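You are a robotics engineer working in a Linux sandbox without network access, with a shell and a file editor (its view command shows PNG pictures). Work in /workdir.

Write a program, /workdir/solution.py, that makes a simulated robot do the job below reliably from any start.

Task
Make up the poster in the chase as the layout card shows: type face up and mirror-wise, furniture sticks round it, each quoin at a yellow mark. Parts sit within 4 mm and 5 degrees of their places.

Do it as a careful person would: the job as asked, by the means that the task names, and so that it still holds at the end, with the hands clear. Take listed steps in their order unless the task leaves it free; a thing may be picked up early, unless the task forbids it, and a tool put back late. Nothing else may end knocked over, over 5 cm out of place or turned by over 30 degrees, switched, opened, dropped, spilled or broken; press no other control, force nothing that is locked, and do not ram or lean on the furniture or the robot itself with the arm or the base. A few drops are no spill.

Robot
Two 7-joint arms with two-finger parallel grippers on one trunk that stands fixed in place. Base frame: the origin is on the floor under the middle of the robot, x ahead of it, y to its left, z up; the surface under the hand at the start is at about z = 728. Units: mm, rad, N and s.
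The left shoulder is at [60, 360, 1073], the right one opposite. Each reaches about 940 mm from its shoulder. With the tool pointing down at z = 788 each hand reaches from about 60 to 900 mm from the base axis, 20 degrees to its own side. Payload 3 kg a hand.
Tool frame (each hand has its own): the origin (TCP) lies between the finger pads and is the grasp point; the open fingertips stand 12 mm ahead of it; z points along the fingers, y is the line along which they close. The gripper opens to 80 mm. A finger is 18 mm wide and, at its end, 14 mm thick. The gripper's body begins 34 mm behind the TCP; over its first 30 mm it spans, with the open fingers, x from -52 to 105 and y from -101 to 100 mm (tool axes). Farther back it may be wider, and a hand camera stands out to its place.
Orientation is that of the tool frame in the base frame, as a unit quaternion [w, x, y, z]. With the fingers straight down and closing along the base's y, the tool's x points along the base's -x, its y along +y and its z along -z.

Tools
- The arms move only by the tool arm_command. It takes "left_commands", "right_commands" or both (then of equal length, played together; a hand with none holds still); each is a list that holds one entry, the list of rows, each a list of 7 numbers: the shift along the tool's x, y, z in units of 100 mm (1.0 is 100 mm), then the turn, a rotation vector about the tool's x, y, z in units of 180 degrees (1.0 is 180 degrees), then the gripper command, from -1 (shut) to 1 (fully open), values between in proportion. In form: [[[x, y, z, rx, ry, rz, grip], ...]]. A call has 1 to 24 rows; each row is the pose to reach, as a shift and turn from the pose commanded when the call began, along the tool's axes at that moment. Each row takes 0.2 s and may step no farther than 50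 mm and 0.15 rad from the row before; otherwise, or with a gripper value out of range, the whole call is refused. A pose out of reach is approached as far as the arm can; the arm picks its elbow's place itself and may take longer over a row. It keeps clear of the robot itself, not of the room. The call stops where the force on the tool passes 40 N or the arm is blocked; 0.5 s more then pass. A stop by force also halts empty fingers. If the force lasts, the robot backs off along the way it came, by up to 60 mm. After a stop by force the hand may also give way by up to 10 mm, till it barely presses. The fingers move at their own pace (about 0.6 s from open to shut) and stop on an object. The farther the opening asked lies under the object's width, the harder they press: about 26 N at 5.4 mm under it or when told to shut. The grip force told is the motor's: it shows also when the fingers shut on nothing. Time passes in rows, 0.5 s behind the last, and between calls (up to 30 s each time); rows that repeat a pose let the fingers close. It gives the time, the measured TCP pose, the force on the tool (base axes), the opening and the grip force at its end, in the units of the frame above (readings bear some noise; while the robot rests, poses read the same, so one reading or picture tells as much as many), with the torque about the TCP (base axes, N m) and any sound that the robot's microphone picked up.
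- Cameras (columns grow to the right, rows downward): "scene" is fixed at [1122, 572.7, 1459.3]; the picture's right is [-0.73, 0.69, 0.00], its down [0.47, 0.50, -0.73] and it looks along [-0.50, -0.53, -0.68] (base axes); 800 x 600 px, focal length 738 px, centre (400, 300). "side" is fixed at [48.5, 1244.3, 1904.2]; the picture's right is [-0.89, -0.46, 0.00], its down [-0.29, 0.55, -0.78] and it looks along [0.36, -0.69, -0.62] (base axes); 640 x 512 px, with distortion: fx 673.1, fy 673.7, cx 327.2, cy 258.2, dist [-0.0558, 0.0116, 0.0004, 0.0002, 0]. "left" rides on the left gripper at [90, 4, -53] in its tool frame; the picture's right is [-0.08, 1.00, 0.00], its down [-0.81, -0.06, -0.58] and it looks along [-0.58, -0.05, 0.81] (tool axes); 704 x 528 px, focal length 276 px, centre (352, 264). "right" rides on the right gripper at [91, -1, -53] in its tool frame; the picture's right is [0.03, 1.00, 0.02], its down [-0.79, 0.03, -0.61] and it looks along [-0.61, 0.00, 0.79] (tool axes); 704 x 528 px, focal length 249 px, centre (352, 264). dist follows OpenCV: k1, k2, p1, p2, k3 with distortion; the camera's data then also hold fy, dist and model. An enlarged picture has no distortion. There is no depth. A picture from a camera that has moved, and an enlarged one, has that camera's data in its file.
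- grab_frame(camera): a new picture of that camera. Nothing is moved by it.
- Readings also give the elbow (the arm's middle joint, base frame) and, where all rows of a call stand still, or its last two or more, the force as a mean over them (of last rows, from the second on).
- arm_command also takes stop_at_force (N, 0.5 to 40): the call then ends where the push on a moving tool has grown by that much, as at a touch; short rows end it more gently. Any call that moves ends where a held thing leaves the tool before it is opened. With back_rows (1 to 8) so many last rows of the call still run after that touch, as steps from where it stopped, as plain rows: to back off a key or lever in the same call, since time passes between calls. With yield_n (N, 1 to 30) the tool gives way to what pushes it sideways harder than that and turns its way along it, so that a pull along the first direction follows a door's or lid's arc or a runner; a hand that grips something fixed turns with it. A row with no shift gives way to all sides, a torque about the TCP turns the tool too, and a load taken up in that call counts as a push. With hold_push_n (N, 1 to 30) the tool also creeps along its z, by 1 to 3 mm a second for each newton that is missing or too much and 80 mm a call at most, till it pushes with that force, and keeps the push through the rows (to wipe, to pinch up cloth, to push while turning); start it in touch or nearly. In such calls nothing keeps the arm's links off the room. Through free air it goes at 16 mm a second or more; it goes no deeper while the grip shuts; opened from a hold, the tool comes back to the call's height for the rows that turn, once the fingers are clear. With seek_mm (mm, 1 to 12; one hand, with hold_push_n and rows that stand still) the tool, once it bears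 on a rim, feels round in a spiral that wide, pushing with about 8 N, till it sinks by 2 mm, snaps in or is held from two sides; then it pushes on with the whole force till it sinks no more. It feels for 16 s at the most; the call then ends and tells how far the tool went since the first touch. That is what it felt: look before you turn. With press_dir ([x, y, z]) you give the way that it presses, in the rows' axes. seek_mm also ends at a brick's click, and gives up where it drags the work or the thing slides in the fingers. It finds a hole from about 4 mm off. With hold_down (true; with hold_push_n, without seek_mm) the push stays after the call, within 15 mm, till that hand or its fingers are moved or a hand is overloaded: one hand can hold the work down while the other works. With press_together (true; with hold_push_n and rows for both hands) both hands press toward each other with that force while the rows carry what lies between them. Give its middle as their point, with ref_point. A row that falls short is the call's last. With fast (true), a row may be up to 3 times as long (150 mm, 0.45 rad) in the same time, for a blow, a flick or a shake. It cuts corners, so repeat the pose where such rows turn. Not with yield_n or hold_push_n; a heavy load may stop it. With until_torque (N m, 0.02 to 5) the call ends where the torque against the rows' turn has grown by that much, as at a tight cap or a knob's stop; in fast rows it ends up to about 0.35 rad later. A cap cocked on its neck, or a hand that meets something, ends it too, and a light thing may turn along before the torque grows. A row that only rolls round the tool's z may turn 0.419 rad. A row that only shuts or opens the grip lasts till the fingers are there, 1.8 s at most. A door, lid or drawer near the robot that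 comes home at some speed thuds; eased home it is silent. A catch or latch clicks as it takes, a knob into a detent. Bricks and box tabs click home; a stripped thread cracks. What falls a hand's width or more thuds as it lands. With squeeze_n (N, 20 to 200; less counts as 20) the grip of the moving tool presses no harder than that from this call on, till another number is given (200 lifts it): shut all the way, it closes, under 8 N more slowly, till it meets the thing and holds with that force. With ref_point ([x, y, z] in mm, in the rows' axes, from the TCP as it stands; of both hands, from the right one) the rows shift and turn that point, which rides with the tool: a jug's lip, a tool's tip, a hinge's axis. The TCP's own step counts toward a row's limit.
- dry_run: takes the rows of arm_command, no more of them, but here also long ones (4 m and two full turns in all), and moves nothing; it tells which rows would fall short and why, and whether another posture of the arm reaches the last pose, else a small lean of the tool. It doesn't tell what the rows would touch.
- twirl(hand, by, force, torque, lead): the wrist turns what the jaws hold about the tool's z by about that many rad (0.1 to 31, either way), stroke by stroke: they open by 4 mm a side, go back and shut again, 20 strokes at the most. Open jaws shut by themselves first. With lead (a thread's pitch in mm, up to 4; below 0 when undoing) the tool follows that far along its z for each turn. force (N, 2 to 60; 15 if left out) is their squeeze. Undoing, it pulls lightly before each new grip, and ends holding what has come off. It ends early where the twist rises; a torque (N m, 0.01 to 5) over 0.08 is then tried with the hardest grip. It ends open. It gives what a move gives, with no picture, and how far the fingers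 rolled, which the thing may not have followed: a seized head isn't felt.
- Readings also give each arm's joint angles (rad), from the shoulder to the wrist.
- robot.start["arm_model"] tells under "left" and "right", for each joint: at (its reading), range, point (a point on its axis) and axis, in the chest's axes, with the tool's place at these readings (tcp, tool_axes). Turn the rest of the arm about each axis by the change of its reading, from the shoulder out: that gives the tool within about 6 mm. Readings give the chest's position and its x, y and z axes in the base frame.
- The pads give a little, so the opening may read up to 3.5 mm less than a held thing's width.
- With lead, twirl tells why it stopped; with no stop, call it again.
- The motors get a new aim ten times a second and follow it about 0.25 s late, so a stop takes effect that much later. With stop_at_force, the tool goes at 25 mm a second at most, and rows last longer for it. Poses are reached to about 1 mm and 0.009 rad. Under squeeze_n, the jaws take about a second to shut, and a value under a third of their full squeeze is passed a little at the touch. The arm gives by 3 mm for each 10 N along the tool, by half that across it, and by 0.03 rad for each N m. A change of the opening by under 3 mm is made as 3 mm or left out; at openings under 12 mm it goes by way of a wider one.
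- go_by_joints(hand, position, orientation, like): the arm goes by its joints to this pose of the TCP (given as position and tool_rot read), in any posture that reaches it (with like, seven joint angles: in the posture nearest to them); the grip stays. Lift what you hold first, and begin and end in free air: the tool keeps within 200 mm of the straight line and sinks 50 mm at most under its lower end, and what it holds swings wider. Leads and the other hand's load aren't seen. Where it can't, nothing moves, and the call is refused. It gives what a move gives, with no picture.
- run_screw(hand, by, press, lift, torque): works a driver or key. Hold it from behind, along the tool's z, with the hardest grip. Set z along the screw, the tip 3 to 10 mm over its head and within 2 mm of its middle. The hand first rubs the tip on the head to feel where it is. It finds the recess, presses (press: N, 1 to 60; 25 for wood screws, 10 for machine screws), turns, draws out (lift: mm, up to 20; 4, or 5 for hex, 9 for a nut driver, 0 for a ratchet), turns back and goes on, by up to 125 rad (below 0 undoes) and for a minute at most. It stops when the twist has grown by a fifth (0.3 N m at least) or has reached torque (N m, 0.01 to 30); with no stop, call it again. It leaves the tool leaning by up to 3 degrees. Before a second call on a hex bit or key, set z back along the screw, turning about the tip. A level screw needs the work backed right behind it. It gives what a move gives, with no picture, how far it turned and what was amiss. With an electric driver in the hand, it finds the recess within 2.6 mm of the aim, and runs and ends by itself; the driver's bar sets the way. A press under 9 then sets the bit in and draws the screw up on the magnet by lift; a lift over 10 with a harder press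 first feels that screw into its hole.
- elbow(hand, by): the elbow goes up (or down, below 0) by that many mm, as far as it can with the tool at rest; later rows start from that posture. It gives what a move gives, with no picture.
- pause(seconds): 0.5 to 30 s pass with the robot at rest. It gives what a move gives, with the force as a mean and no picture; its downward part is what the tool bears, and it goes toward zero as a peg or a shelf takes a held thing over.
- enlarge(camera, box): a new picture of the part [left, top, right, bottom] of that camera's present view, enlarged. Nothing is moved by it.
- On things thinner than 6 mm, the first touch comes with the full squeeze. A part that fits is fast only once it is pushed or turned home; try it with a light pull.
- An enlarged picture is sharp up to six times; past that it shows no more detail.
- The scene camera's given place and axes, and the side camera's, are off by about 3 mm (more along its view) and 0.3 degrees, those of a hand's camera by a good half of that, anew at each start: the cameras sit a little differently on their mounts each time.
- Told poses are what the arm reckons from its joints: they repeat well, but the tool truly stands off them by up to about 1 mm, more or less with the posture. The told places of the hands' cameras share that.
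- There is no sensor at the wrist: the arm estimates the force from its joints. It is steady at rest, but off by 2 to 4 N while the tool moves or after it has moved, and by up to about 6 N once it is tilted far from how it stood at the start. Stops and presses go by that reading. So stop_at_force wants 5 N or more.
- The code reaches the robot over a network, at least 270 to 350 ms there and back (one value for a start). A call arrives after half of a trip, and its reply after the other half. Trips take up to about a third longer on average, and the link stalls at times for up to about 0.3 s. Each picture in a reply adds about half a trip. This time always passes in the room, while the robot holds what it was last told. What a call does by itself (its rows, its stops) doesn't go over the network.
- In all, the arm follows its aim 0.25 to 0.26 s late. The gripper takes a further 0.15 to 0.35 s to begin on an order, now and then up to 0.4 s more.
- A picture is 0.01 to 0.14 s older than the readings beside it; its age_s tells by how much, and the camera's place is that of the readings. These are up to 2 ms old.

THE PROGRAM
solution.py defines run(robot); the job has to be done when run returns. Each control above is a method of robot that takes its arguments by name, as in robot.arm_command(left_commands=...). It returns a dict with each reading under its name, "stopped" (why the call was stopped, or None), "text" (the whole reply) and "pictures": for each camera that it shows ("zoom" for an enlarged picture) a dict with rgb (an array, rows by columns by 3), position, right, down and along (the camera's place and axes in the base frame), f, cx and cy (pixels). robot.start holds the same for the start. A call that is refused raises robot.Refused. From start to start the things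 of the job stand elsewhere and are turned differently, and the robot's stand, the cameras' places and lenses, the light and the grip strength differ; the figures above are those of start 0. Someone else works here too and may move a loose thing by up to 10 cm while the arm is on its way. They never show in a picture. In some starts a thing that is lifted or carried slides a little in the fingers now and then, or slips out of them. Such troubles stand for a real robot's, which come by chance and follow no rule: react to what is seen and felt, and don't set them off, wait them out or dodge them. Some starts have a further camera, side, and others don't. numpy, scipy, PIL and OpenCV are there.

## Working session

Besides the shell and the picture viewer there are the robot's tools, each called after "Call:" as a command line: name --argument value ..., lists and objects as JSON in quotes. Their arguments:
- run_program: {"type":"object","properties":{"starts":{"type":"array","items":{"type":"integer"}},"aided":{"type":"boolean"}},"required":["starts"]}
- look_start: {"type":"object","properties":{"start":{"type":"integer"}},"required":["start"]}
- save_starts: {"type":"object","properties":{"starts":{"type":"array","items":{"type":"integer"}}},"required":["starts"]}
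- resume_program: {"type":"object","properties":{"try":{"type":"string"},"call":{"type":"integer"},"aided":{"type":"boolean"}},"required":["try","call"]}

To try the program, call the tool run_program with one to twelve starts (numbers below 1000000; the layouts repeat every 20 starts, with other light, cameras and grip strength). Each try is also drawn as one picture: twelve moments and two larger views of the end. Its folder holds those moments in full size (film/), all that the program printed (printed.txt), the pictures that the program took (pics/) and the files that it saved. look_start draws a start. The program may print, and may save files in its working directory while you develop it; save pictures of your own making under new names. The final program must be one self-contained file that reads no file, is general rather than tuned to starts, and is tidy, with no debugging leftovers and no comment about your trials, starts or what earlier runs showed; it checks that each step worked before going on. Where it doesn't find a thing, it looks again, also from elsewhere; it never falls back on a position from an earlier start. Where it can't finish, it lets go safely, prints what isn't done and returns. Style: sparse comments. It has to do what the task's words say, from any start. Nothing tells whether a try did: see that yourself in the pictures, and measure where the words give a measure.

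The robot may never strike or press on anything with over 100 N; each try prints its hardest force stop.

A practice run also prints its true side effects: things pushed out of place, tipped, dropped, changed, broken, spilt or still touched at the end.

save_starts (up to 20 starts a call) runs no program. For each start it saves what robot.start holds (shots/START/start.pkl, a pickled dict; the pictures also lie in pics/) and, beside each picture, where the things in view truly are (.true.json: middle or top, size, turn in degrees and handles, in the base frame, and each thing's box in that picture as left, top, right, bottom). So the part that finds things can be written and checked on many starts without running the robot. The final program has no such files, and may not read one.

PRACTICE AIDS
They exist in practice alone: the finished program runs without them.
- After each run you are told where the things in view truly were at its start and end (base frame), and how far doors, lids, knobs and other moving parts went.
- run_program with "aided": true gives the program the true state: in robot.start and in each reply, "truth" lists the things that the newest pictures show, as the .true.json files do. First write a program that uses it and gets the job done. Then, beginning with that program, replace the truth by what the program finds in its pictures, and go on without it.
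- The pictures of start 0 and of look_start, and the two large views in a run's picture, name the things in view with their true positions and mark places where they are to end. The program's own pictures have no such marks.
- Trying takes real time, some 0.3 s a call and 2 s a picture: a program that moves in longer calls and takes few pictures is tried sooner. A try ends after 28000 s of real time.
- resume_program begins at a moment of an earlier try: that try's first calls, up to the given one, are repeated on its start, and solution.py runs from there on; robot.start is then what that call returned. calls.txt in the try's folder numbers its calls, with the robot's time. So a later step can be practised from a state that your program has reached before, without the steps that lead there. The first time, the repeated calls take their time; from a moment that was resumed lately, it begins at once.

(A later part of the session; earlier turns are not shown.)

```bash
cd /workdir && cmp solution.py tmp/solution_049.py && echo same && wc -l solution.py && python3 tmp/fin.py 050 && python3 tmp/fin.py 049; ls
```

```text
same
1796 solution.py
start60052 | 0.83 | foot quoin (0.3,-0.2 0.0deg n1) (-0.1,-0.1 -0.2deg n1) (0.1,0.0 0.1deg n1) | right quoin (0.8,0.1 -0.5deg n1) (0.0,0.3 -0.3deg n1)
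start61153 | 0.82 | foot quoin (0.4,0.3 -0.4deg n1) (0.6,0.6 -0.3deg n1) (0.8,0.5 -0.4deg n1) | right quoin (0.0,-0.2 -0.4deg n1) (1.3,0.2 0.5deg n1)
start62254 | 0.81 | foot quoin (-0.7,1.0 0.2deg n1) (-0.8,1.3 -0.4deg n1) (-1.1,1.2 -0.1deg n1) | right quoin (-0.5,0.8 0.6deg n1)
start63355 | 0.84 | foot quoin (-0.1,0.2 0.1deg n1) (-0.5,0.7 0.1deg n1) (-0.8,0.3 0.3deg n1) | right quoin (0.4,-0.3 0.7deg n1) (-0.9,-0.2 -0.1deg n1)
start64456 | 0.83 | foot quoin (-0.4,0.4 0.6deg n1) (-0.8,0.5 0.5deg n1) (-1.0,0.6 0.2deg n1) | right quoin (0.5,0.4 0.4deg n1) (-0.3,0.7 0.6deg n1)
start65557 | 0.77 | foot quoin (-0.4,0.7 -0.1deg n1) (-0.2,0.7 -0.3deg n1) (-0.4,0.6 -0.2deg n1) | right quoin (0.3,0.2 -0.6deg n1) (-0.2,0.2 -0.1deg n1)
start66658 | 0.82 | foot quoin (1.1,1.0 -0.2deg n1) (1.0,1.0 -0.1deg n1) (0.8,0.7 0.0deg n1) | right quoin (-0.5,0.1 -0.1deg n1)
start67759 | 0.76 | foot quoin (0.5,-0.4 -0.1deg n1) (0.3,-0.1 0.1deg n1) (0.0,-0.2 -0.1deg n1) | right quoin (0.6,0.3 -0.4deg n1) (-0.1,0.5 -0.7deg n1)
start68860 | 0.82 | foot quoin (-0.6,0.8 -0.6deg n1) (-0.6,1.0 -0.5deg n1) (-0.9,0.9 -0.4deg n1) | right quoin (-0.3,0.8 -0.3deg n1) (-1.3,1.0 -0.0deg n1)
start69967 | 0.83 | foot quoin (1.1,0.9 -0.9deg n1) (0.9,0.9 -0.8deg n1) (0.8,0.6 -0.9deg n1) | right quoin (0.7,0.9 -0.3deg n1) (-0.2,0.5 -1.0deg n1)
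start70063 | 0.83 | foot quoin (-0.5,0.3 0.1deg n1) (-0.9,0.7 0.1deg n1) (-1.0,0.5 0.1deg n1) | right quoin (-0.0,0.8 -0.1deg n1) (-0.7,0.9 0.1deg n1)
start71162 | 0.85 | foot quoin (-0.7,0.7 -0.0deg n1) (-1.0,1.0 -0.3deg n1) (-1.0,1.1 -0.1deg n1) | right quoin (0.5,0.5 -0.3deg n1) (0.2,0.8 0.1deg n1)
start40040 | 0.88 | foot quoin (0.4,0.1 -0.1deg n1) (0.2,0.2 -0.0deg n1) (0.1,0.1 0.0deg n1) | right quoin (-0.1,0.1 0.1deg n1) (-1.0,0.3 0.2deg n1)
start46646 | 0.91 | foot quoin (0.1,1.1 0.2deg n1) (0.1,1.1 -0.1deg n1) (0.4,1.3 0.3deg n1) | right quoin (-0.5,0.4 0.6deg n1) (0.4,0.4 0.2deg n1)
start47747 | 0.85 | foot quoin (-0.3,0.2 0.1deg n1) (-0.0,0.6 0.0deg n1) (0.2,0.5 0.1deg n1) | right quoin (0.1,-0.0 0.0deg n1) (0.9,0.3 0.1deg n1)
dev
pics
runs
shots
solution.py
start0
tmp
```

View /workdir/tmp/fin_050.png

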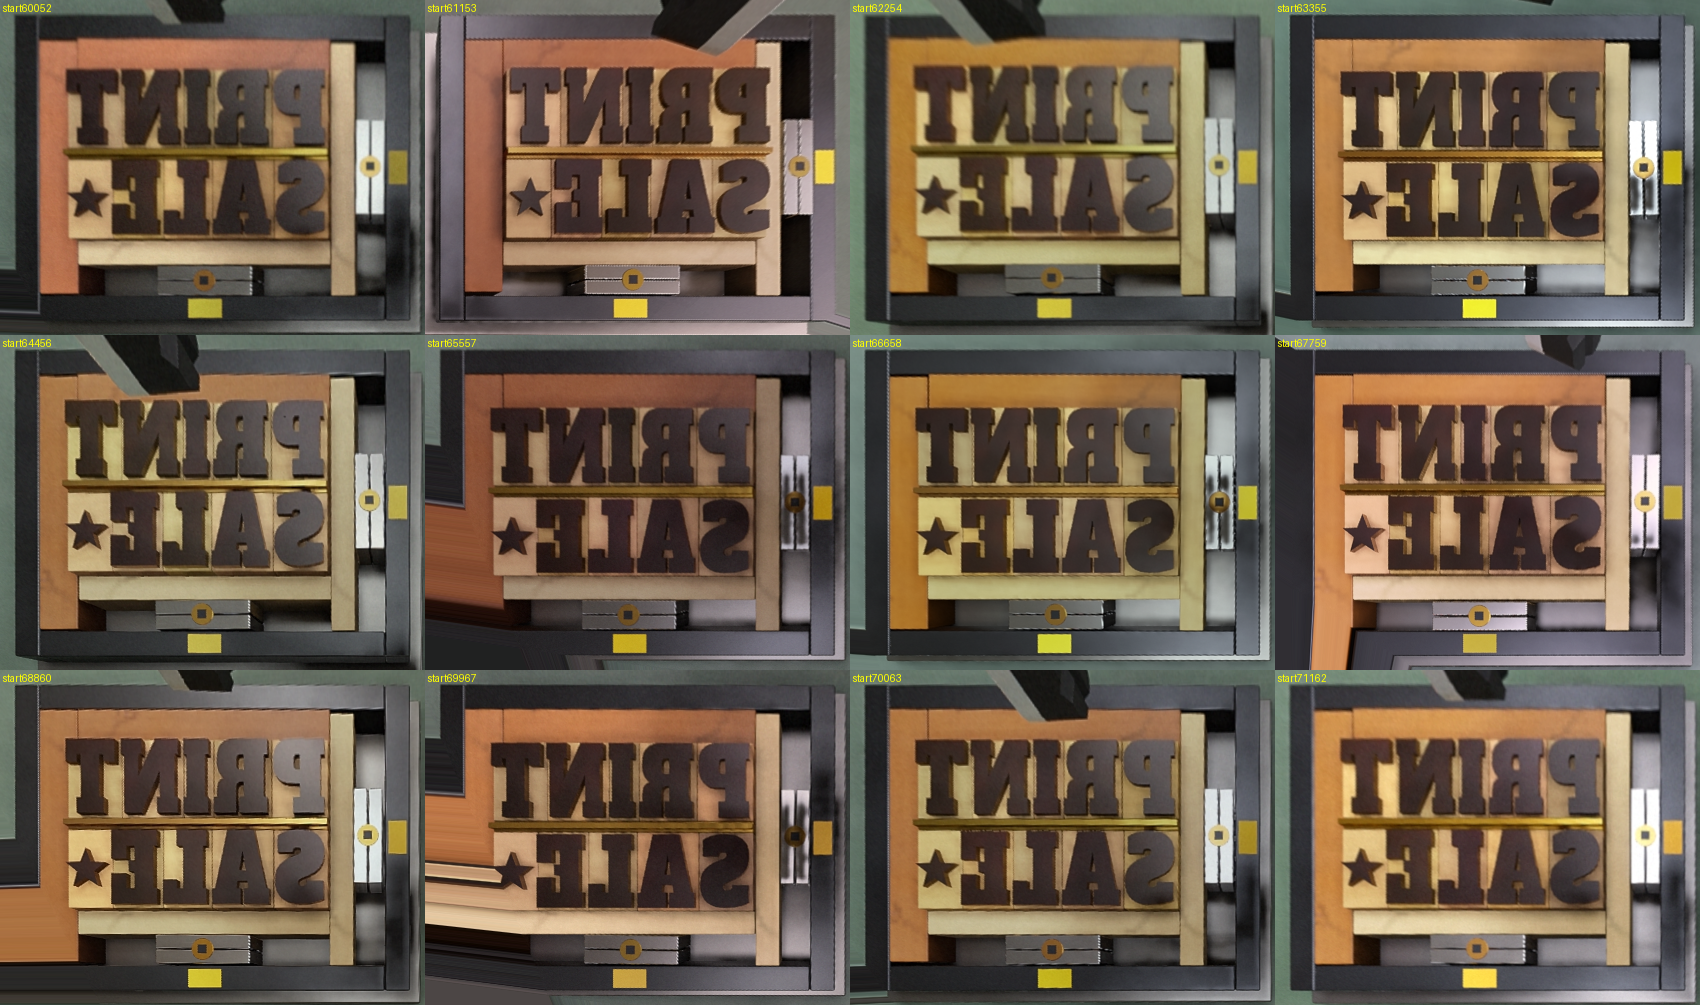

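```bash
cd /workdir && cat tmp/fin.py; ls runs | tail -20; ls runs/050_start64456; cat runs/050_start64456/printed.txt; grep -n -i "force" runs/050_start64456/calls.txt | head -30
```

```text
import sys,glob,json
exec(open('solution.py').read())
from PIL import Image, ImageDraw
S=forme([['T','N','I','R','P'],['star','E','L','A','S']])
tiles=[]
for d in sorted(glob.glob('runs/'+sys.argv[1]+'_*')):
    fs=sorted(glob.glob(d+'/pics/*_zoom.png'))[-3:]
    views=[]
    for f in fs:
        j=json.load(open(f[:-4]+'.json')); rgb=np.array(Image.open(f).convert('RGB'))
        cam=camera_pose(j)
        mount=Pose([90,0,-53],rot(rotvec(np.transpose([[0,1,0],[-.8,0,-.6],[-.6,0,.8]]))))
        tool=cam@mount.inv()
        views.append(View(rgb,cam,j['f'],[j['cx']-.5,j['cy']-.5],[b.grown(4).at(tool) for b in finger_boxes(80)]))
    sc,ch0=max((find_marked(CHASE,MARKS,v,734,.01) for v in views),key=lambda p:p[0])
    out=[]
    for s in S[-2:]:
        rs=[]
        for v in views:
            ch=fit(CHASE,ch0,[v],(5,5,5,.01,.01,.05),FAR_REACH)
            p0=ch@s.place
            if v.open_to(p0(s.shape.points)).mean()<.97: continue
            p=fit(s.shape,p0,[v],(5,5,.3,.002,.002,.2),FAR_REACH); l=ch.inv()@p
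            rs.append((*(l.p-s.place.p)[:2],57.3*wrap(l.yaw-s.place.yaw),nut_seen(p,[v],[]))); best=v,ch
        out.append(s.name+' '+' '.join('(%.1f,%.1f %.1fdeg n%d)'%r for r in rs))
    print(d[9:],'%.2f'%sc,*out,sep=' | ')
    v,ch=best
    k=1.8; xs,ys=np.meshgrid(np.arange(-22,214,1/k),np.arange(164,-22,-1/k))
    im=Image.fromarray(sample(v.rgb,v.project(ch(np.dstack([xs,ys,np.full_like(xs,16)])))))
    ImageDraw.Draw(im).text((3,2),d[9:],fill=(255,255,0)); tiles.append(im)
w,h=tiles[0].size; n=len(tiles); M=Image.new('RGB',(4*w,-(-n//4)*h))
for i,t in enumerate(tiles): M.paste(t,(i%4*w,i//4*h))
M.save('tmp/fin_%s.png'%sys.argv[1])
044_start51151
045_start51151
046_start51151
047_start51151
048_start51151
049_start40040
049_start46646
049_start47747
050_start60052
050_start61153
050_start62254
050_start63355
050_start64456
050_start65557
050_start66658
050_start67759
050_start68860
050_start69967
050_start70063
050_start71162
calls.txt
film
film.png
pics
printed.txt
solution.py
Setback: stopped in row 1 (right hand): the held thing left the tool; the commanded pose is now the measured one
The forme is made up.
```

Call:
run_program --starts '[80001,81104,82205,83308,84409,85510,86611,87706]'

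```text
start 80001: the program ran to its end; ended at 1069 s after 467 calls; force stops 0; side effects: none; picture: runs/051_start80001/film.png
truly, at the start (base frame, mm): wide furniture stick middle [678.0, -263.0, 740.0], turned 153.0 degrees; wide furniture stick middle [667.0, -180.0, 740.0], turned 159.0 degrees; poster letter t middle [517.0, 246.0, 743.0], turned 110.0 degrees; poster letter n middle [663.0, 184.0, 743.0], turned -152.0 degrees; poster letter i middle [676.0, 246.0, 743.0], turned 28.0 degrees; poster letter r middle [440.0, -164.0, 743.0], turned -110.0 degrees; poster letter p middle [427.0, 311.0, 743.0], turned 74.0 degrees; star ornament middle [627.0, 250.0, 743.0], turned 7.0 degrees; poster letter e middle [501.0, 175.0, 743.0], turned 69.0 degrees; poster letter l middle [425.0, 181.0, 743.0], turned 82.0 degrees; poster letter a middle [562.0, 167.0, 743.0], turned 3.0 degrees; poster letter s middle [500.0, 313.0, 743.0], turned -20.0 degrees; thick brass rule middle [576.0, -265.0, 743.0], turned -85.0 degrees; narrow furniture stick middle [521.0, -291.0, 740.0], turned -91.0 degrees; narrow furniture stick middle [473.0, -231.0, 740.0], turned -104.0 degrees; poster quoin middle [582.0, 358.0, 740.0], turned -12.0 degrees
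truly, at the end (base frame, mm): wide furniture stick middle [578.0, 82.0, 746.0], turned -2.0 degrees; wide furniture stick middle [635.0, 0.0, 746.0], turned -92.0 degrees; poster letter t middle [606.0, 56.0, 749.0], turned -92.0 degrees; poster letter n middle [605.0, 25.0, 749.0], turned -92.0 degrees; poster letter i middle [604.0, 1.0, 749.0], turned -92.0 degrees; poster letter r middle [603.0, -23.0, 749.0], turned -92.0 degrees; poster letter p middle [601.0, -53.0, 749.0], turned -92.0 degrees; star ornament middle [558.0, 61.0, 749.0], turned -92.0 degrees; poster letter e middle [557.0, 35.0, 749.0], turned -92.0 degrees; poster letter l middle [556.0, 9.0, 749.0], turned -92.0 degrees; poster letter a middle [555.0, -21.0, 749.0], turned -92.0 degrees; poster letter s middle [553.0, -52.0, 749.0], turned -93.0 degrees; thick brass rule middle [580.0, 2.0, 749.0], turned -92.0 degrees; narrow furniture stick middle [571.0, -74.0, 746.0], turned 178.0 degrees; narrow furniture stick middle [527.0, 4.0, 746.0], turned -93.0 degrees; poster quoin middle [570.0, -89.0, 746.0], turned 177.0 degrees
Setback: the R has moved
Setback: stopped in row 6 (right hand): the held thing left the tool; the commanded pose is now the measured one
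Setback: the part slipped
Setback: the part slipped
Setback: the foot stick is not seen in its place
The forme is made up.

start 81104: the program ran to its end; ended at 1142 s after 518 calls; force stops 0; side effects: none; picture: runs/051_start81104/film.png
truly, at the start (base frame, mm): wide furniture stick middle [756.0, -233.0, 743.0], turned -92.0 degrees; wide furniture stick middle [556.0, -285.0, 743.0], turned 105.0 degrees; poster letter t middle [796.0, 24.0, 747.0], turned -163.0 degrees; poster letter n middle [566.0, 307.0, 747.0], turned 95.0 degrees; poster letter i middle [579.0, 200.0, 747.0], turned -125.0 degrees; poster letter r middle [671.0, 239.0, 747.0], turned 126.0 degrees; poster letter p middle [502.0, 424.0, 747.0], turned -71.0 degrees; star ornament middle [462.0, 281.0, 747.0], turned -99.0 degrees; poster letter e middle [484.0, 202.0, 747.0], turned -147.0 degrees; poster letter l middle [467.0, -276.0, 747.0], turned 78.0 degrees; poster letter a middle [774.0, 272.0, 747.0], turned 150.0 degrees; poster letter s middle [500.0, -193.0, 747.0], turned 177.0 degrees; thick brass rule middle [697.0, -360.0, 747.0], turned 19.0 degrees; narrow furniture stick middle [606.0, -244.0, 743.0], turned -97.0 degrees; narrow furniture stick middle [686.0, -193.0, 743.0], turned -100.0 degrees; poster quoin middle [671.0, 415.0, 743.0], turned -90.0 degrees
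truly, at the end (base frame, mm): wide furniture stick middle [639.0, 49.0, 749.0], turned -69.0 degrees; wide furniture stick middle [555.0, 103.0, 749.0], turned 21.0 degrees; poster letter t middle [590.0, 89.0, 753.0], turned -69.0 degrees; poster letter n middle [601.0, 60.0, 753.0], turned -69.0 degrees; poster letter i middle [609.0, 37.0, 753.0], turned 111.0 degrees; poster letter r middle [618.0, 15.0, 753.0], turned -69.0 degrees; poster letter p middle [628.0, -13.0, 753.0], turned -69.0 degrees; star ornament middle [544.0, 75.0, 753.0], turned -69.0 degrees; poster letter e middle [553.0, 51.0, 753.0], turned -69.0 degrees; poster letter l middle [562.0, 26.0, 753.0], turned -69.0 degrees; poster letter a middle [573.0, -1.0, 753.0], turned -69.0 degrees; poster letter s middle [584.0, -30.0, 753.0], turned -69.0 degrees; thick brass rule middle [587.0, 29.0, 753.0], turned 111.0 degrees; narrow furniture stick middle [539.0, 11.0, 749.0], turned -69.0 degrees; narrow furniture stick middle [608.0, -44.0, 749.0], turned -159.0 degrees; poster quoin middle [525.0, 6.0, 749.0], turned 111.0 degrees
Setback: stopped in row 3 (right hand): the held thing left the tool; the commanded pose is now the measured one
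Setback: stopped in row 3 (right hand): the held thing left the tool; the commanded pose is now the measured one
Setback: stopped in row 11 (left hand): the held thing left the tool; the commanded pose is now the measured one
Setback: stopped in row 11 (left hand): the held thing left the tool; the commanded pose is now the measured one
The forme is made up.

start 82205: the program ran to its end; ended at 881 s after 388 calls; force stops 0; side effects: none; picture: runs/051_start82205/film.png
truly, at the start (base frame, mm): wide furniture stick middle [612.0, -258.0, 729.0], turned 110.0 degrees; wide furniture stick middle [563.0, -309.0, 729.0], turned 91.0 degrees; poster letter t middle [640.0, 208.0, 733.0], turned 76.0 degrees; poster letter n middle [783.0, 262.0, 733.0], turned -41.0 degrees; poster letter i middle [521.0, 266.0, 733.0], turned 86.0 degrees; poster letter r middle [602.0, 288.0, 733.0], turned 32.0 degrees; poster letter p middle [750.0, 178.0, 733.0], turned -2.0 degrees; star ornament middle [442.0, -241.0, 733.0], turned 20.0 degrees; poster letter e middle [519.0, 422.0, 733.0], turned -126.0 degrees; poster letter l middle [438.0, 326.0, 733.0], turned 114.0 degrees; poster letter a middle [452.0, -164.0, 733.0], turned 66.0 degrees; poster letter s middle [436.0, 234.0, 733.0], turned -92.0 degrees; thick brass rule middle [770.0, 1.0, 733.0], turned -62.0 degrees; narrow furniture stick middle [755.0, -164.0, 729.0], turned 90.0 degrees; narrow furniture stick middle [691.0, -256.0, 729.0], turned 82.0 degrees; poster quoin middle [488.0, 358.0, 730.0], turned 159.0 degrees
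truly, at the end (base frame, mm): wide furniture stick middle [658.0, -5.0, 735.0], turned 104.0 degrees; wide furniture stick middle [580.0, 58.0, 735.0], turned 14.0 degrees; poster letter t middle [614.0, 41.0, 739.0], turned -76.0 degrees; poster letter n middle [621.0, 11.0, 739.0], turned -76.0 degrees; poster letter i middle [627.0, -13.0, 739.0], turned 104.0 degrees; poster letter r middle [633.0, -36.0, 739.0], turned -76.0 degrees; poster letter p middle [640.0, -66.0, 739.0], turned -76.0 degrees; star ornament middle [567.0, 32.0, 739.0], turned -76.0 degrees; poster letter e middle [573.0, 7.0, 739.0], turned -76.0 degrees; poster letter l middle [579.0, -19.0, 739.0], turned -76.0 degrees; poster letter a middle [586.0, -48.0, 739.0], turned -76.0 degrees; poster letter s middle [594.0, -78.0, 739.0], turned -76.0 degrees; thick brass rule middle [604.0, -19.0, 739.0], turned -76.0 degrees; narrow furniture stick middle [617.0, -94.0, 735.0], turned 14.0 degrees; narrow furniture stick middle [554.0, -31.0, 735.0], turned 104.0 degrees; poster quoin middle [540.0, -34.0, 736.0], turned 104.0 degrees
The forme is made up.

start 83308: the program ran to its end; ended at 858 s after 385 calls; force stops 0; side effects: none; picture: runs/051_start83308/film.png
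truly, at the start (base frame, mm): wide furniture stick middle [597.0, -220.0, 733.0], turned 88.0 degrees; wide furniture stick middle [667.0, -230.0, 733.0], turned -108.0 degrees; poster letter t middle [688.0, 260.0, 737.0], turned -83.0 degrees; poster letter n middle [393.0, 313.0, 737.0], turned 43.0 degrees; poster letter i middle [622.0, 371.0, 737.0], turned 140.0 degrees; poster letter r middle [548.0, 300.0, 737.0], turned -168.0 degrees; poster letter p middle [491.0, -312.0, 737.0], turned 15.0 degrees; star ornament middle [579.0, 221.0, 737.0], turned -18.0 degrees; poster letter e middle [460.0, 217.0, 737.0], turned 22.0 degrees; poster letter l middle [764.0, -40.0, 737.0], turned -157.0 degrees; poster letter a middle [485.0, 309.0, 737.0], turned -75.0 degrees; poster letter s middle [435.0, 79.0, 737.0], turned -101.0 degrees; thick brass rule middle [556.0, -119.0, 737.0], turned 11.0 degrees; narrow furniture stick middle [733.0, -233.0, 733.0], turned 89.0 degrees; narrow furniture stick middle [532.0, -239.0, 733.0], turned -86.0 degrees; poster quoin middle [420.0, -105.0, 734.0], turned 65.0 degrees
truly, at the end (base frame, mm): wide furniture stick middle [613.0, 125.0, 739.0], turned -7.0 degrees; wide furniture stick middle [663.0, 38.0, 739.0], turned -97.0 degrees; poster letter t middle [638.0, 97.0, 743.0], turned -97.0 degrees; poster letter n middle [634.0, 66.0, 743.0], turned -97.0 degrees; poster letter i middle [631.0, 42.0, 743.0], turned 83.0 degrees; poster letter r middle [628.0, 18.0, 743.0], turned -97.0 degrees; poster letter p middle [625.0, -12.0, 743.0], turned -97.0 degrees; star ornament middle [591.0, 105.0, 743.0], turned -97.0 degrees; poster letter e middle [588.0, 80.0, 743.0], turned -97.0 degrees; poster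 letter l middle [585.0, 54.0, 743.0], turned -97.0 degrees; poster letter a middle [581.0, 24.0, 743.0], turned -97.0 degrees; poster letter s middle [577.0, -6.0, 743.0], turned -97.0 degrees; thick brass rule middle [608.0, 45.0, 743.0], turned -97.0 degrees; narrow furniture stick middle [592.0, -30.0, 739.0], turned 173.0 degrees; narrow furniture stick middle [557.0, 51.0, 739.0], turned 83.0 degrees; poster quoin middle [542.0, 53.0, 740.0], turned -97.0 degrees
Setback: the T has moved
The forme is made up.

start 84409: the program ran to its end; ended at 843 s after 377 calls; force stops 0; side effects: none; picture: runs/051_start84409/film.png
truly, at the start (base frame, mm): wide furniture stick middle [749.0, -246.0, 735.0], turned 76.0 degrees; wide furniture stick middle [590.0, -221.0, 735.0], turned 102.0 degrees; poster letter t middle [428.0, 267.0, 739.0], turned 170.0 degrees; poster letter n middle [432.0, 201.0, 739.0], turned -129.0 degrees; poster letter i middle [670.0, 329.0, 739.0], turned -144.0 degrees; poster letter r middle [601.0, 167.0, 739.0], turned 69.0 degrees; poster letter p middle [408.0, 431.0, 739.0], turned 136.0 degrees; star ornament middle [532.0, 152.0, 739.0], turned -179.0 degrees; poster letter e middle [737.0, 292.0, 739.0], turned -40.0 degrees; poster letter l middle [588.0, 312.0, 739.0], turned -30.0 degrees; poster letter a middle [438.0, -176.0, 739.0], turned 54.0 degrees; poster letter s middle [476.0, -256.0, 739.0], turned -107.0 degrees; thick brass rule middle [534.0, -244.0, 739.0], turned 105.0 degrees; narrow furniture stick middle [647.0, -272.0, 735.0], turned 85.0 degrees; narrow furniture stick middle [437.0, 26.0, 735.0], turned -60.0 degrees; poster quoin middle [524.0, 348.0, 736.0], turned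 -37.0 degrees
truly, at the end (base frame, mm): wide furniture stick middle [666.0, 6.0, 741.0], turned 94.0 degrees; wide furniture stick middle [601.0, 83.0, 741.0], turned -176.0 degrees; poster letter t middle [631.0, 59.0, 745.0], turned -86.0 degrees; poster letter n middle [633.0, 28.0, 745.0], turned -86.0 degrees; poster letter i middle [634.0, 4.0, 745.0], turned -86.0 degrees; poster letter r middle [636.0, -19.0, 745.0], turned -86.0 degrees; poster letter p middle [638.0, -50.0, 745.0], turned -86.0 degrees; star ornament middle [583.0, 59.0, 745.0], turned -86.0 degrees; poster letter e middle [584.0, 33.0, 745.0], turned -86.0 degrees; poster letter l middle [586.0, 7.0, 745.0], turned -86.0 degrees; poster letter a middle [588.0, -23.0, 745.0], turned -86.0 degrees; poster letter s middle [590.0, -53.0, 745.0], turned -86.0 degrees; thick brass rule middle [610.0, 3.0, 745.0], turned -86.0 degrees; narrow furniture stick middle [610.0, -74.0, 741.0], turned -176.0 degrees; narrow furniture stick middle [559.0, 0.0, 741.0], turned 94.0 degrees; poster quoin middle [544.0, -3.0, 742.0], turned 95.0 degrees
The forme is made up.

start 85510: the program ran to its end; ended at 951 s after 433 calls; force stops 0; side effects: none; picture: runs/051_start85510/film.png
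truly, at the start (base frame, mm): wide furniture stick middle [734.0, -128.0, 736.0], turned -83.0 degrees; wide furniture stick middle [650.0, -173.0, 736.0], turned -113.0 degrees; poster letter t middle [554.0, -355.0, 740.0], turned 154.0 degrees; poster letter n middle [460.0, 255.0, 740.0], turned -116.0 degrees; poster letter i middle [717.0, 269.0, 740.0], turned 51.0 degrees; poster letter r middle [562.0, 319.0, 740.0], turned 61.0 degrees; poster letter p middle [589.0, 428.0, 740.0], turned -9.0 degrees; star ornament middle [552.0, 247.0, 740.0], turned 68.0 degrees; poster letter e middle [457.0, 315.0, 740.0], turned 2.0 degrees; poster letter l middle [648.0, 202.0, 740.0], turned 65.0 degrees; poster letter a middle [466.0, 459.0, 740.0], turned -11.0 degrees; poster letter s middle [444.0, 25.0, 740.0], turned -13.0 degrees; thick brass rule middle [595.0, -188.0, 740.0], turned -94.0 degrees; narrow furniture stick middle [542.0, -232.0, 736.0], turned -90.0 degrees; narrow furniture stick middle [425.0, -199.0, 736.0], turned -92.0 degrees; poster quoin middle [417.0, -66.0, 737.0], turned -157.0 degrees
truly, at the end (base frame, mm): wide furniture stick middle [654.0, 43.0, 742.0], turned 87.0 degrees; wide furniture stick middle [599.0, 126.0, 742.0], turned -3.0 degrees; poster letter t middle [626.0, 100.0, 746.0], turned -93.0 degrees; poster letter n middle [624.0, 69.0, 746.0], turned -93.0 degrees; poster letter i middle [623.0, 44.0, 746.0], turned -93.0 degrees; poster letter r middle [621.0, 21.0, 746.0], turned -93.0 degrees; poster letter p middle [620.0, -10.0, 746.0], turned -93.0 degrees; star ornament middle [578.0, 105.0, 746.0], turned -93.0 degrees; poster letter e middle [577.0, 79.0, 746.0], turned -93.0 degrees; poster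 letter l middle [575.0, 53.0, 746.0], turned -93.0 degrees; poster letter a middle [573.0, 24.0, 746.0], turned -93.0 degrees; poster letter s middle [572.0, -7.0, 746.0], turned -93.0 degrees; thick brass rule middle [599.0, 46.0, 746.0], turned -93.0 degrees; narrow furniture stick middle [589.0, -30.0, 742.0], turned 177.0 degrees; narrow furniture stick middle [547.0, 49.0, 742.0], turned -93.0 degrees; poster quoin middle [533.0, 49.0, 743.0], turned -94.0 degrees
Setback: stopped in row 11 (left hand): the held thing left the tool; the commanded pose is now the measured one
The forme is made up.

start 86611: the program ran to its end; ended at 793 s after 369 calls; force stops 0; side effects: none; picture: runs/051_start86611/film.png
truly, at the start (base frame, mm): wide furniture stick middle [705.0, -180.0, 744.0], turned 83.0 degrees; wide furniture stick middle [527.0, -398.0, 744.0], turned 48.0 degrees; poster letter t middle [433.0, -248.0, 748.0], turned 166.0 degrees; poster letter n middle [627.0, 386.0, 748.0], turned 44.0 degrees; poster letter i middle [470.0, 184.0, 748.0], turned -66.0 degrees; poster letter r middle [465.0, 249.0, 748.0], turned 75.0 degrees; poster letter p middle [460.0, 415.0, 748.0], turned -92.0 degrees; star ornament middle [416.0, 344.0, 748.0], turned 108.0 degrees; poster letter e middle [627.0, 225.0, 748.0], turned 112.0 degrees; poster letter l middle [544.0, 297.0, 748.0], turned 83.0 degrees; poster letter a middle [724.0, 330.0, 748.0], turned -86.0 degrees; poster letter s middle [709.0, 117.0, 748.0], turned -108.0 degrees; thick brass rule middle [623.0, -203.0, 748.0], turned 95.0 degrees; narrow furniture stick middle [556.0, -233.0, 744.0], turned -77.0 degrees; narrow furniture stick middle [502.0,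 -227.0, 744.0], turned -78.0 degrees; poster quoin middle [396.0, -87.0, 745.0], turned 75.0 degrees
truly, at the end (base frame, mm): wide furniture stick middle [609.0, 33.0, 750.0], turned 100.0 degrees; wide furniture stick middle [536.0, 102.0, 750.0], turned 10.0 degrees; poster letter t middle [569.0, 82.0, 754.0], turned -80.0 degrees; poster letter n middle [574.0, 52.0, 754.0], turned -80.0 degrees; poster letter i middle [578.0, 28.0, 754.0], turned -80.0 degrees; poster letter r middle [582.0, 5.0, 754.0], turned -80.0 degrees; poster letter p middle [587.0, -26.0, 754.0], turned -80.0 degrees; star ornament middle [521.0, 77.0, 754.0], turned -80.0 degrees; poster letter e middle [525.0, 52.0, 754.0], turned -80.0 degrees; poster letter l middle [530.0, 25.0, 754.0], turned -80.0 degrees; poster letter a middle [535.0, -4.0, 754.0], turned -80.0 degrees; poster letter s middle [540.0, -34.0, 754.0], turned -80.0 degrees; thick brass rule middle [554.0, 24.0, 754.0], turned -80.0 degrees; narrow furniture stick middle [562.0, -52.0, 750.0], turned -170.0 degrees; narrow furniture stick middle [504.0, 15.0, 750.0], turned -80.0 degrees; poster quoin middle [489.0, 13.0, 751.0], turned 100.0 degrees
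The forme is made up.

start 87706: the program ran to its end; ended at 838 s after 381 calls; force stops 0; side effects: none; picture: runs/051_start87706/film.png
truly, at the start (base frame, mm): wide furniture stick middle [701.0, -196.0, 746.0], turned -80.0 degrees; wide furniture stick middle [591.0, -245.0, 746.0], turned -88.0 degrees; poster letter t middle [559.0, 223.0, 750.0], turned -60.0 degrees; poster letter n middle [541.0, 423.0, 750.0], turned 96.0 degrees; poster letter i middle [776.0, 260.0, 750.0], turned -94.0 degrees; poster letter r middle [850.0, 292.0, 750.0], turned -162.0 degrees; poster letter p middle [680.0, 324.0, 750.0], turned 87.0 degrees; star ornament middle [635.0, 427.0, 750.0], turned -146.0 degrees; poster letter e middle [630.0, 203.0, 750.0], turned 0.0 degrees; poster letter l middle [432.0, 197.0, 750.0], turned -13.0 degrees; poster letter a middle [690.0, 229.0, 750.0], turned -132.0 degrees; poster letter s middle [406.0, -218.0, 750.0], turned -34.0 degrees; thick brass rule middle [496.0, -179.0, 750.0], turned 92.0 degrees; narrow furniture stick middle [551.0, -193.0, 746.0], turned -98.0 degrees; narrow furniture stick middle [633.0, -168.0, 746.0], turned 101.0 degrees; poster quoin middle [387.0, -49.0, 747.0], turned -136.0 degrees
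truly, at the end (base frame, mm): wide furniture stick middle [650.0, 36.0, 752.0], turned -94.0 degrees; wide furniture stick middle [596.0, 121.0, 752.0], turned -4.0 degrees; poster letter t middle [623.0, 94.0, 756.0], turned -94.0 degrees; poster letter n middle [621.0, 63.0, 756.0], turned -94.0 degrees; poster letter i middle [619.0, 39.0, 756.0], turned 86.0 degrees; poster letter r middle [617.0, 15.0, 756.0], turned -94.0 degrees; poster letter p middle [615.0, -15.0, 756.0], turned -94.0 degrees; star ornament middle [575.0, 100.0, 756.0], turned -94.0 degrees; poster letter e middle [574.0, 74.0, 756.0], turned -94.0 degrees; poster letter l middle [572.0, 48.0, 756.0], turned -94.0 degrees; poster letter a middle [569.0, 19.0, 756.0], turned -94.0 degrees; poster letter s middle [567.0, -12.0, 756.0], turned -94.0 degrees; thick brass rule middle [595.0, 41.0, 756.0], turned 86.0 degrees; narrow furniture stick middle [544.0, 44.0, 752.0], turned -94.0 degrees; narrow furniture stick middle [584.0, -35.0, 752.0], turned 175.0 degrees; poster quoin middle [584.0, -50.0, 753.0], turned -5.0 degrees
Setback: no room for the fingers at the R
The forme is made up.
```

```bash
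cd /workdir && python3 tmp/fin.py 051; sed -n 1,260p solution.py
```

```text
start80001 | 0.82 | foot quoin (-0.1,-0.3 -0.0deg n1) (-0.5,-0.1 0.1deg n1) (-0.6,-0.1 0.2deg n1) | right quoin (0.1,-0.3 -0.2deg n1) (-1.0,-0.1 0.4deg n1)
start81104 | 0.80 | foot quoin (-0.6,0.7 0.5deg n1) (-0.7,1.0 0.2deg n1) (-1.0,0.8 0.4deg n1) | right quoin (0.0,-0.3 -0.3deg n1) (-0.8,0.2 -0.4deg n1)
start82205 | 0.85 | foot quoin (-0.3,0.9 0.2deg n1) (-0.5,1.3 -0.1deg n1) (-1.0,1.2 0.1deg n1) | right quoin (-0.7,0.7 0.3deg n1)
start83308 | 0.78 | foot quoin (0.1,0.9 0.0deg n1) (-0.3,1.1 0.0deg n1) (-0.3,1.1 -0.0deg n1) | right quoin (-1.0,0.4 -0.2deg n1)
start84409 | 0.85 | foot quoin (1.1,0.8 0.9deg n1) (1.0,0.8 1.1deg n1) (0.7,0.6 1.1deg n1) | right quoin (0.8,0.5 -0.1deg n1) (-0.1,0.4 -0.0deg n1)
start85510 | 0.83 | foot quoin (0.3,0.9 -0.2deg n1) (-0.2,1.1 -0.3deg n1) (-0.3,0.9 -0.2deg n1) | right quoin (-0.2,0.7 -0.3deg n1) (-1.1,0.9 0.3deg n1)
start86611 | 0.81 | foot quoin (-0.3,1.2 -0.4deg n1) (-0.6,1.3 -0.1deg n1) (-0.9,1.1 -0.3deg n1) | right quoin (-0.2,-0.4 -0.2deg n1) (-1.2,-0.4 -0.6deg n1)
start87706 | 0.91 | foot quoin (-0.6,0.4 0.0deg n1) (-0.2,0.8 -0.0deg n1) (0.0,1.0 0.1deg n1) | right quoin (-0.8,-0.0 -0.9deg n1) (0.2,0.5 -0.9deg n1)
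"""Makes up the PRINT SALE forme in the chase. Units: mm, rad, N."""
import collections
import functools
import itertools

import cv2
import numpy as np
from scipy.spatial.transform import Rotation

X, Y, Z = np.eye(3)


# ---------------------------------------------------------------- geometry

def rot(vector):
    return cv2.Rodrigues(np.array(vector, float))[0]


def rot_z(angle):
    return rot([0, 0, angle])


def turn_between(a, b):
    axis = np.cross(a, b)
    return unit(axis) * np.arctan2(norm(axis), a @ b)


def with_on_top(up):
    return rot(turn_between(up, Z) if up[2] > -0.999 else np.pi * X)


def rotvec(matrix):
    return Rotation.from_matrix(matrix).as_rotvec()


def norm(v):
    return np.linalg.norm(v, axis=-1)


def unit(v):
    return v / (norm(v)[..., None] + 1e-12)


def wrap(angle):
    return (angle + np.pi) % (2 * np.pi) - np.pi


class Pose:
    def __init__(self, p=(0, 0, 0), R=np.eye(3)):
        self.p, self.R = np.array(p, float), np.array(R, float)

    def __matmul__(self, other):
        return Pose(self(other.p), self.R @ other.R)

    def __call__(self, points):
        return np.asarray(points, float) @ self.R.T + self.p

    def inv(self):
        return Pose(-self.R.T @ self.p, self.R.T)

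    def moved(self, shift=(0, 0, 0), turn=(0, 0, 0)):
        return Pose(self.p + shift, rot(turn) @ self.R)

    @property
    def yaw(self):
        return np.arctan2(self.R[1, 0] - self.R[0, 1], self.R[0, 0] + self.R[1, 1])


class Box:
    SIGNS = np.array(list(itertools.product((-1, 1), repeat=3)))

    def __init__(self, pose, half):
        self.pose, self.half = pose, np.array(half, float)

    @staticmethod
    def between(a, b):
        return Box(Pose(np.add(a, b) / 2), np.abs(np.subtract(b, a)) / 2)

    def at(self, pose):
        return Box(pose @ self.pose, self.half)

    def grown(self, by):
        return Box(self.pose, self.half + by)

    def corners(self):
        return self.pose(self.SIGNS * self.half)

    def hides(self, points, eye):
        start = (points - self.pose.p) @ self.pose.R
        way = (eye - points) @ self.pose.R + 1e-9
        a, b = (0.2 - self.half - start) / way, (self.half - 0.2 - start) / way
        enter, leave = np.minimum(a, b).max(1), np.maximum(a, b).min(1)
        return (enter < leave) & (leave > 0) & (enter < 1)


def separations(boxes, others):
    """For each pair of boxes and each axis that may part them: the axis, their distance and the least that parts."""
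    a, b = np.broadcast_arrays(np.array([box.pose.R.T for box in boxes])[:, None],
                               np.array([box.pose.R.T for box in others]))
    crossed = np.cross(a[:, :, :, None], b[:, :, None]).reshape(*a.shape[:2], 9, 3)
    axes = np.concatenate([a, b, np.where(norm(crossed)[..., None] > 0.01, unit(crossed), Z)], 2)
    between = np.array([box.pose.p for box in boxes])[:, None] - [box.pose.p for box in others]
    least = (np.abs(axes @ a.swapaxes(2, 3)) @ np.array([box.half for box in boxes])[:, None, :, None]
             + np.abs(axes @ b.swapaxes(2, 3)) @ np.array([box.half for box in others])[..., None])
    return axes, (axes @ between[..., None])[..., 0], least[..., 0]


def clearance(boxes, others, shifts=np.zeros(3)):
    """The least gap to the others after each of the shifts; below zero where they overlap."""
    axes, apart, least = separations(boxes, others)
    return (np.abs(apart + np.inner(shifts, axes)) - least).max(-1).min((-1, -2))


def standoff(boxes, others, way=Z):
    """Where the boxes, coming in against `way`, first meet the others; below zero if they get to their place."""
    axes, apart, least = separations(boxes, others)
    rate = axes @ way + 1e-9
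    a, b = (least - apart) / rate, (-least - apart) / rate
    first, last = np.maximum(a, b).min(-1), np.minimum(a, b).max(-1)
    return first[first > last].max(initial=-1e3)


# ---------------------------------------------------------------- the things

class Shape:
    """A solid as points on its edges, each with its tangent and the normals of its two faces."""

    def __init__(self, kind, size, blocks, outlines=(), screens=(), symmetries=(), bevel=0):
        self.kind, self.size = kind, np.array(size, float)
        self.box, self.long = Box(Pose(), self.size / 2), size[0] > 5 * size[1]
        self.blocks, self.screens = list(blocks), list(blocks) + list(screens)
        self.symmetries = [np.eye(3)] + [rot(np.pi * axis) for axis in symmetries]
        lines = []
        for block, i, s, t in itertools.product(blocks, range(3), (-1, 1), (-1, 1)):
            along, n1, n2 = np.roll(np.eye(3), -i, 0) * [[1], [s], [t]]
            a, b = block.pose(block.half * [n1 + n2 - along, n1 + n2 + along])
            lines.append((a, b, n1, n2))
        for pose, polygon in outlines:
            corners, up = pose(np.c_[polygon, np.zeros(len(polygon))]), pose.R[:, 2]
            lines += [(a, b, up, up + bevel * np.cross(unit(a - b), up))
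                      for a, b in zip(corners, np.roll(corners, 1, 0))]
        rows, spacing = [], 1 if self.long else 2.5
        for a, b, n1, n2 in lines:
            count = int(min(norm(b - a) / spacing, 2 * np.sqrt(norm(b - a))))
            rows += [(a + (b - a) * (k + 0.75) / (count + 0.5), unit(b - a), n1, n2) for k in range(count)]
        rows = np.array(rows)
        self.points, self.tangents, self.normals = rows[:, 0], rows[:, 1], rows[:, 2:]
        ends = self.long & (np.abs(self.tangents[:, 1]) > 0.9)
        self.weights = 1 + ends * 12 / size[1]
        self.crease_weights = np.where(ends, self.weights, 0.15 if bevel else 0.5)

    def uprightness(self, up):
        """1 with the right side on top, 0 on a side, -1 face down."""
        return max((turn @ up)[2] for turn in self.symmetries)

    def twins(self, pose):
        return [pose @ Pose(R=turn) for turn in self.symmetries]

    def lookalikes(self, pose):
        if self.long:
            return [pose @ Pose(shift * X) for shift in range(-28, 29, 4) if shift]
        if self.kind == "quoin" and pose.R[2, 2] < 0.7:
            return [pose @ Pose(R=rot(quarter * np.pi / 2 * X)) for quarter in (1, 2, 3)]
        return [pose @ Pose(R=rot_z(np.pi))] if len(self.symmetries) == 1 else []


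TYPE_HIGH, BODY, MEASURE, FURNITURE_HIGH = 23.3, 42.0, 139.0, 16.0
QUOIN_SIZE = np.array([52, 16, 16.3])

# Width of each sort and the outline of its face, seen from above; ";" starts a counter.
GLYPHS = {
    "T": (29, "-7.2,-19.5 -7.2,-11.5 -5,-11 -5,11.2 -7.1,11.2 -7.2,7.6 -13,7.6 -13,19.5 13,19.5 13,7.6 "
              "7.2,7.6 7.1,11.2 5,11.2 5,-11 7.2,-11.5 7.2,-19.5"),
    "N": (33, "-13.3,-19.5 -13.3,11 -15,11.5 -15,19.5 -4.1,19.5 -4.1,11.5 -5.6,11.1 -5.6,0 3.1,19.5 15,19.5 "
              "15,11.5 13.4,11 13.4,-11.1 15,-11.6 15,-19.5 4.1,-19.5 4.1,-11.5 5.6,-11.2 5.6,2 -4,-19.5"),
    "I": (16, "6.5,-19.5 -6.5,-19.5 -6.5,-11.6 -4.9,-11.1 -4.9,11.1 -6.5,11.6 -6.5,19.5 6.5,19.5 6.5,11.6 "
              "4.9,11.1 4.9,-11.1 6.5,-11.6"),
    "R": (31, "-14,-19.5 -14,-11.7 -12.5,-11.3 -11.8,-4 -9,-1.3 -11.5,1.4 -12.6,4.8 -12.6,11.4 -11,16 "
              "-8.7,18.1 -4.5,19.5 14,19.5 14,11.5 12.3,11.1 12.3,-11.1 14,-11.6 14,-19.5 -0.6,-19.5 "
              "-0.6,-11.7 1.7,-11.3 1.7,-3.3 -0.7,-3.3 -2.2,-5.1 -2.4,-19.5; "
              "1.5,3.2 1.5,11.3 -0.9,11.3 -2.2,9.8 -2.2,4.6 -1.2,3.3"),
    "P": (30, "-2.9,-19.5 -2.9,-11.5 0.7,-11.2 0.7,-4.4 -7.8,-3.5 -11.6,-0.8 -13.5,4.2 -13.5,10.3 -11.9,15.8 "
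              "-9.7,18 -6.1,19.5 13.5,19.5 13.5,11.6 11.5,11 11.5,-11 13.4,-11.6 13.4,-19.5; "
              "-1.6,3.2 0.8,3.3 0.8,11.3 -1.4,11.3 -2.6,10 -2.6,4.7"),
    "star": (24, "6.5,-9.5 0,-5.1 -6.5,-9.5 -4.4,-1.9 -10.4,2.8 -2.8,3.1 0,10.5 2.8,3.1 10.4,2.8 4.4,-1.9"),
    "E": (27, "-12,-19.5 -12,-3.4 -4.2,-3.4 -4,-11.2 0.4,-11.2 0.4,-2.9 -2.7,-2.2 -2.7,3.1 0.4,3.8 0.4,11.2 "
              "-4,11.2 -4.2,4.4 -12,4.4 -12,19.5 12,19.5 12,11.6 10.3,11.2 10.3,-11.2 12,-11.6 12,-19.5"),
    "L": (26, "11.5,-19.5 -11.5,-19.5 -11.5,-6.7 -4.3,-6.7 -4.2,-11.2 -0.3,-11.2 -0.3,11.1 -3.7,11.7 "
              "-3.7,19.5 11.5,19.5 11.5,11.6 9.8,11.1 9.8,-11.1 11.5,-11.6"),
    "A": (33, "15,-19.5 1.8,-19.5 1.8,-11.4 4,-10.9 3.4,-7.3 -1.7,-7.3 -2.2,-10.9 -0.1,-11.4 -0.1,-19.5 "
              "-15,-19.5 -15,-11.4 -13.5,-11 -6.7,19.5 6.9,19.5 13.5,-11 15,-11.4; -0.6,-1.6 2.6,-1.6 1,8.1"),
    "S": (29, "-2.5,-19.5 -7.6,-18.1 -10.9,-15.2 -12.9,-10.3 -12.9,-4.2 -10.8,0.8 -6.9,3.9 -0.3,6.8 0.9,8.5 "
              "0.2,10.4 -3.2,10.4 -4.1,8.2 -11.5,8.2 -11.5,16.6 -4.9,19.3 1.4,19.6 5.4,19.1 9.3,17.2 11.9,14 "
              "12.9,10.9 12.8,4.5 10.3,-0.7 7.8,-2.8 0.3,-6.3 -0.8,-8 0.2,-10 3.2,-9.8 4.1,-7.3 12.8,-7.3 "
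              "12.8,-16.8 6,-19.3"),
}


def rectangle(x, y, width, height):
    return np.array([[-1, -1], [1, -1], [1, 1], [-1, 1]]) * [width / 2, height / 2] + [x, y]


def glyph(name):
    return [np.array([pair.split(",") for pair in loop.split()], float) for loop in GLYPHS[name][1].split(";")]


def type_shape(kind, width, depth, relief, polygons, symmetries, bevel=0):
    top = TYPE_HIGH / 2
    body = Box.between([-width / 2, -depth / 2, -top], [width / 2, depth / 2, top - relief])
    face = Box.between([*polygons[0].min(0), top - relief - 0.2], [*polygons[0].max(0), top])
    outlines = [(Pose(top * Z), polygon) for polygon in polygons]
    return Shape(kind, [width, depth, TYPE_HIGH], [body], outlines, [face], symmetries, bevel)


def stick_shape(kind, width):
    size = np.array([MEASURE, width, FURNITURE_HIGH])
    return Shape(kind, size, [Box(Pose(), size / 2)], symmetries=[Z, X, Y])


def quoin_shape():
    """Two steel halves with a seam all round; only the brass nut tells the top from the bottom."""
    size, turn = QUOIN_SIZE, np.arange(12) * np.pi / 6
    seam = [(Pose(size / 2 * Z), rectangle(x, 0, 20, 1.2)) for x in (-16, 16)]
    for quarter, length in ((1, 16), (2, 52), (3, 16)):
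        face = rot(quarter * np.pi / 2 * Y)
        seam.append((Pose(size / 2 * face[:, 2], face), rectangle(0, 0, length, 1.2)))
    nut = [(Pose((size / 2 + 0.5) * Z), polygon)
           for polygon in (6.1 * np.c_[np.cos(turn), np.sin(turn)], rectangle(0, 0, 5, 5))]
    return Shape("quoin", size, [Box(Pose(), size / 2)], seam + nut, symmetries=[Z])


NUT_AND_STEEL = np.c_[np.vstack([[(4.4, 0), (0, 4.4), (-4.4, 0), (0, -4.4)], rectangle(0, 0, 22, 8)]), np.full(8, 8.6)]
QUOIN_SIDE = np.array([[(x, QUOIN_SIZE[1] / 2, z) for z in range(-6, 7)] for x in range(-20, 21, 5)])
QUOIN_END = Shape("quoin", QUOIN_SIZE, [Box(Pose(QUOIN_SIZE / 2 * X), QUOIN_SIZE / 2 * (Y + Z))],
                  screens=[Box(Pose(), QUOIN_SIZE / 2)])
SHAPES = {shape.kind: shape for shape in [
    stick_shape("wide", 21), stick_shape("narrow", 13), quoin_shape(),
    type_shape("rule", MEASURE, 6, 3, [rectangle(0, 0, MEASURE, 3)], [Z], 2),
    *(type_shape(name, GLYPHS[name][0], BODY, 2.4, glyph(name), [Z] * (name == "I")) for name in GLYPHS)]}
STOCK = [*SHAPES, "wide", "narrow", "quoin"]

# Chase frame: origin on the bed in the inner corner at foot left, x to the right, y to the head.
INNER_X, INNER_Y, WALL, WALL_HIGH, BED_HIGH, BED_RIM = 191.7, 142.1, 14.0, 16.0, 6.0, 8.0
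MIDDLE = np.array([INNER_X / 2, INNER_Y / 2, 0])
MARKS = np.array([[91.7, -WALL / 2, WALL_HIGH + 0.3], [INNER_X + WALL / 2, INNER_Y / 2, WALL_HIGH + 0.3]])


def chase_shape():
    walls = [Box.between([-WALL, -WALL, 0], [0, INNER_Y + WALL, WALL_HIGH]),
             Box.between([INNER_X, -WALL, 0], [INNER_X + WALL, INNER_Y + WALL, WALL_HIGH]),
             Box.between([0, -WALL, 0], [INNER_X, 0, WALL_HIGH]),
             Box.between([0, INNER_Y, 0], [INNER_X, INNER_Y + WALL, WALL_HIGH])]
    marks = [(Pose(MARKS[0]), rectangle(0, 0, 18, 10)), (Pose(MARKS[1]), rectangle(0, 0, 10, 18))]
    return Shape("chase", [INNER_X, INNER_Y, WALL_HIGH], walls, marks)


CHASE = chase_shape()
BED = Box.between([-WALL - BED_RIM, -WALL - BED_RIM, -BED_HIGH],
                  [INNER_X + WALL + BED_RIM, INNER_Y + WALL + BED_RIM, 0])
```

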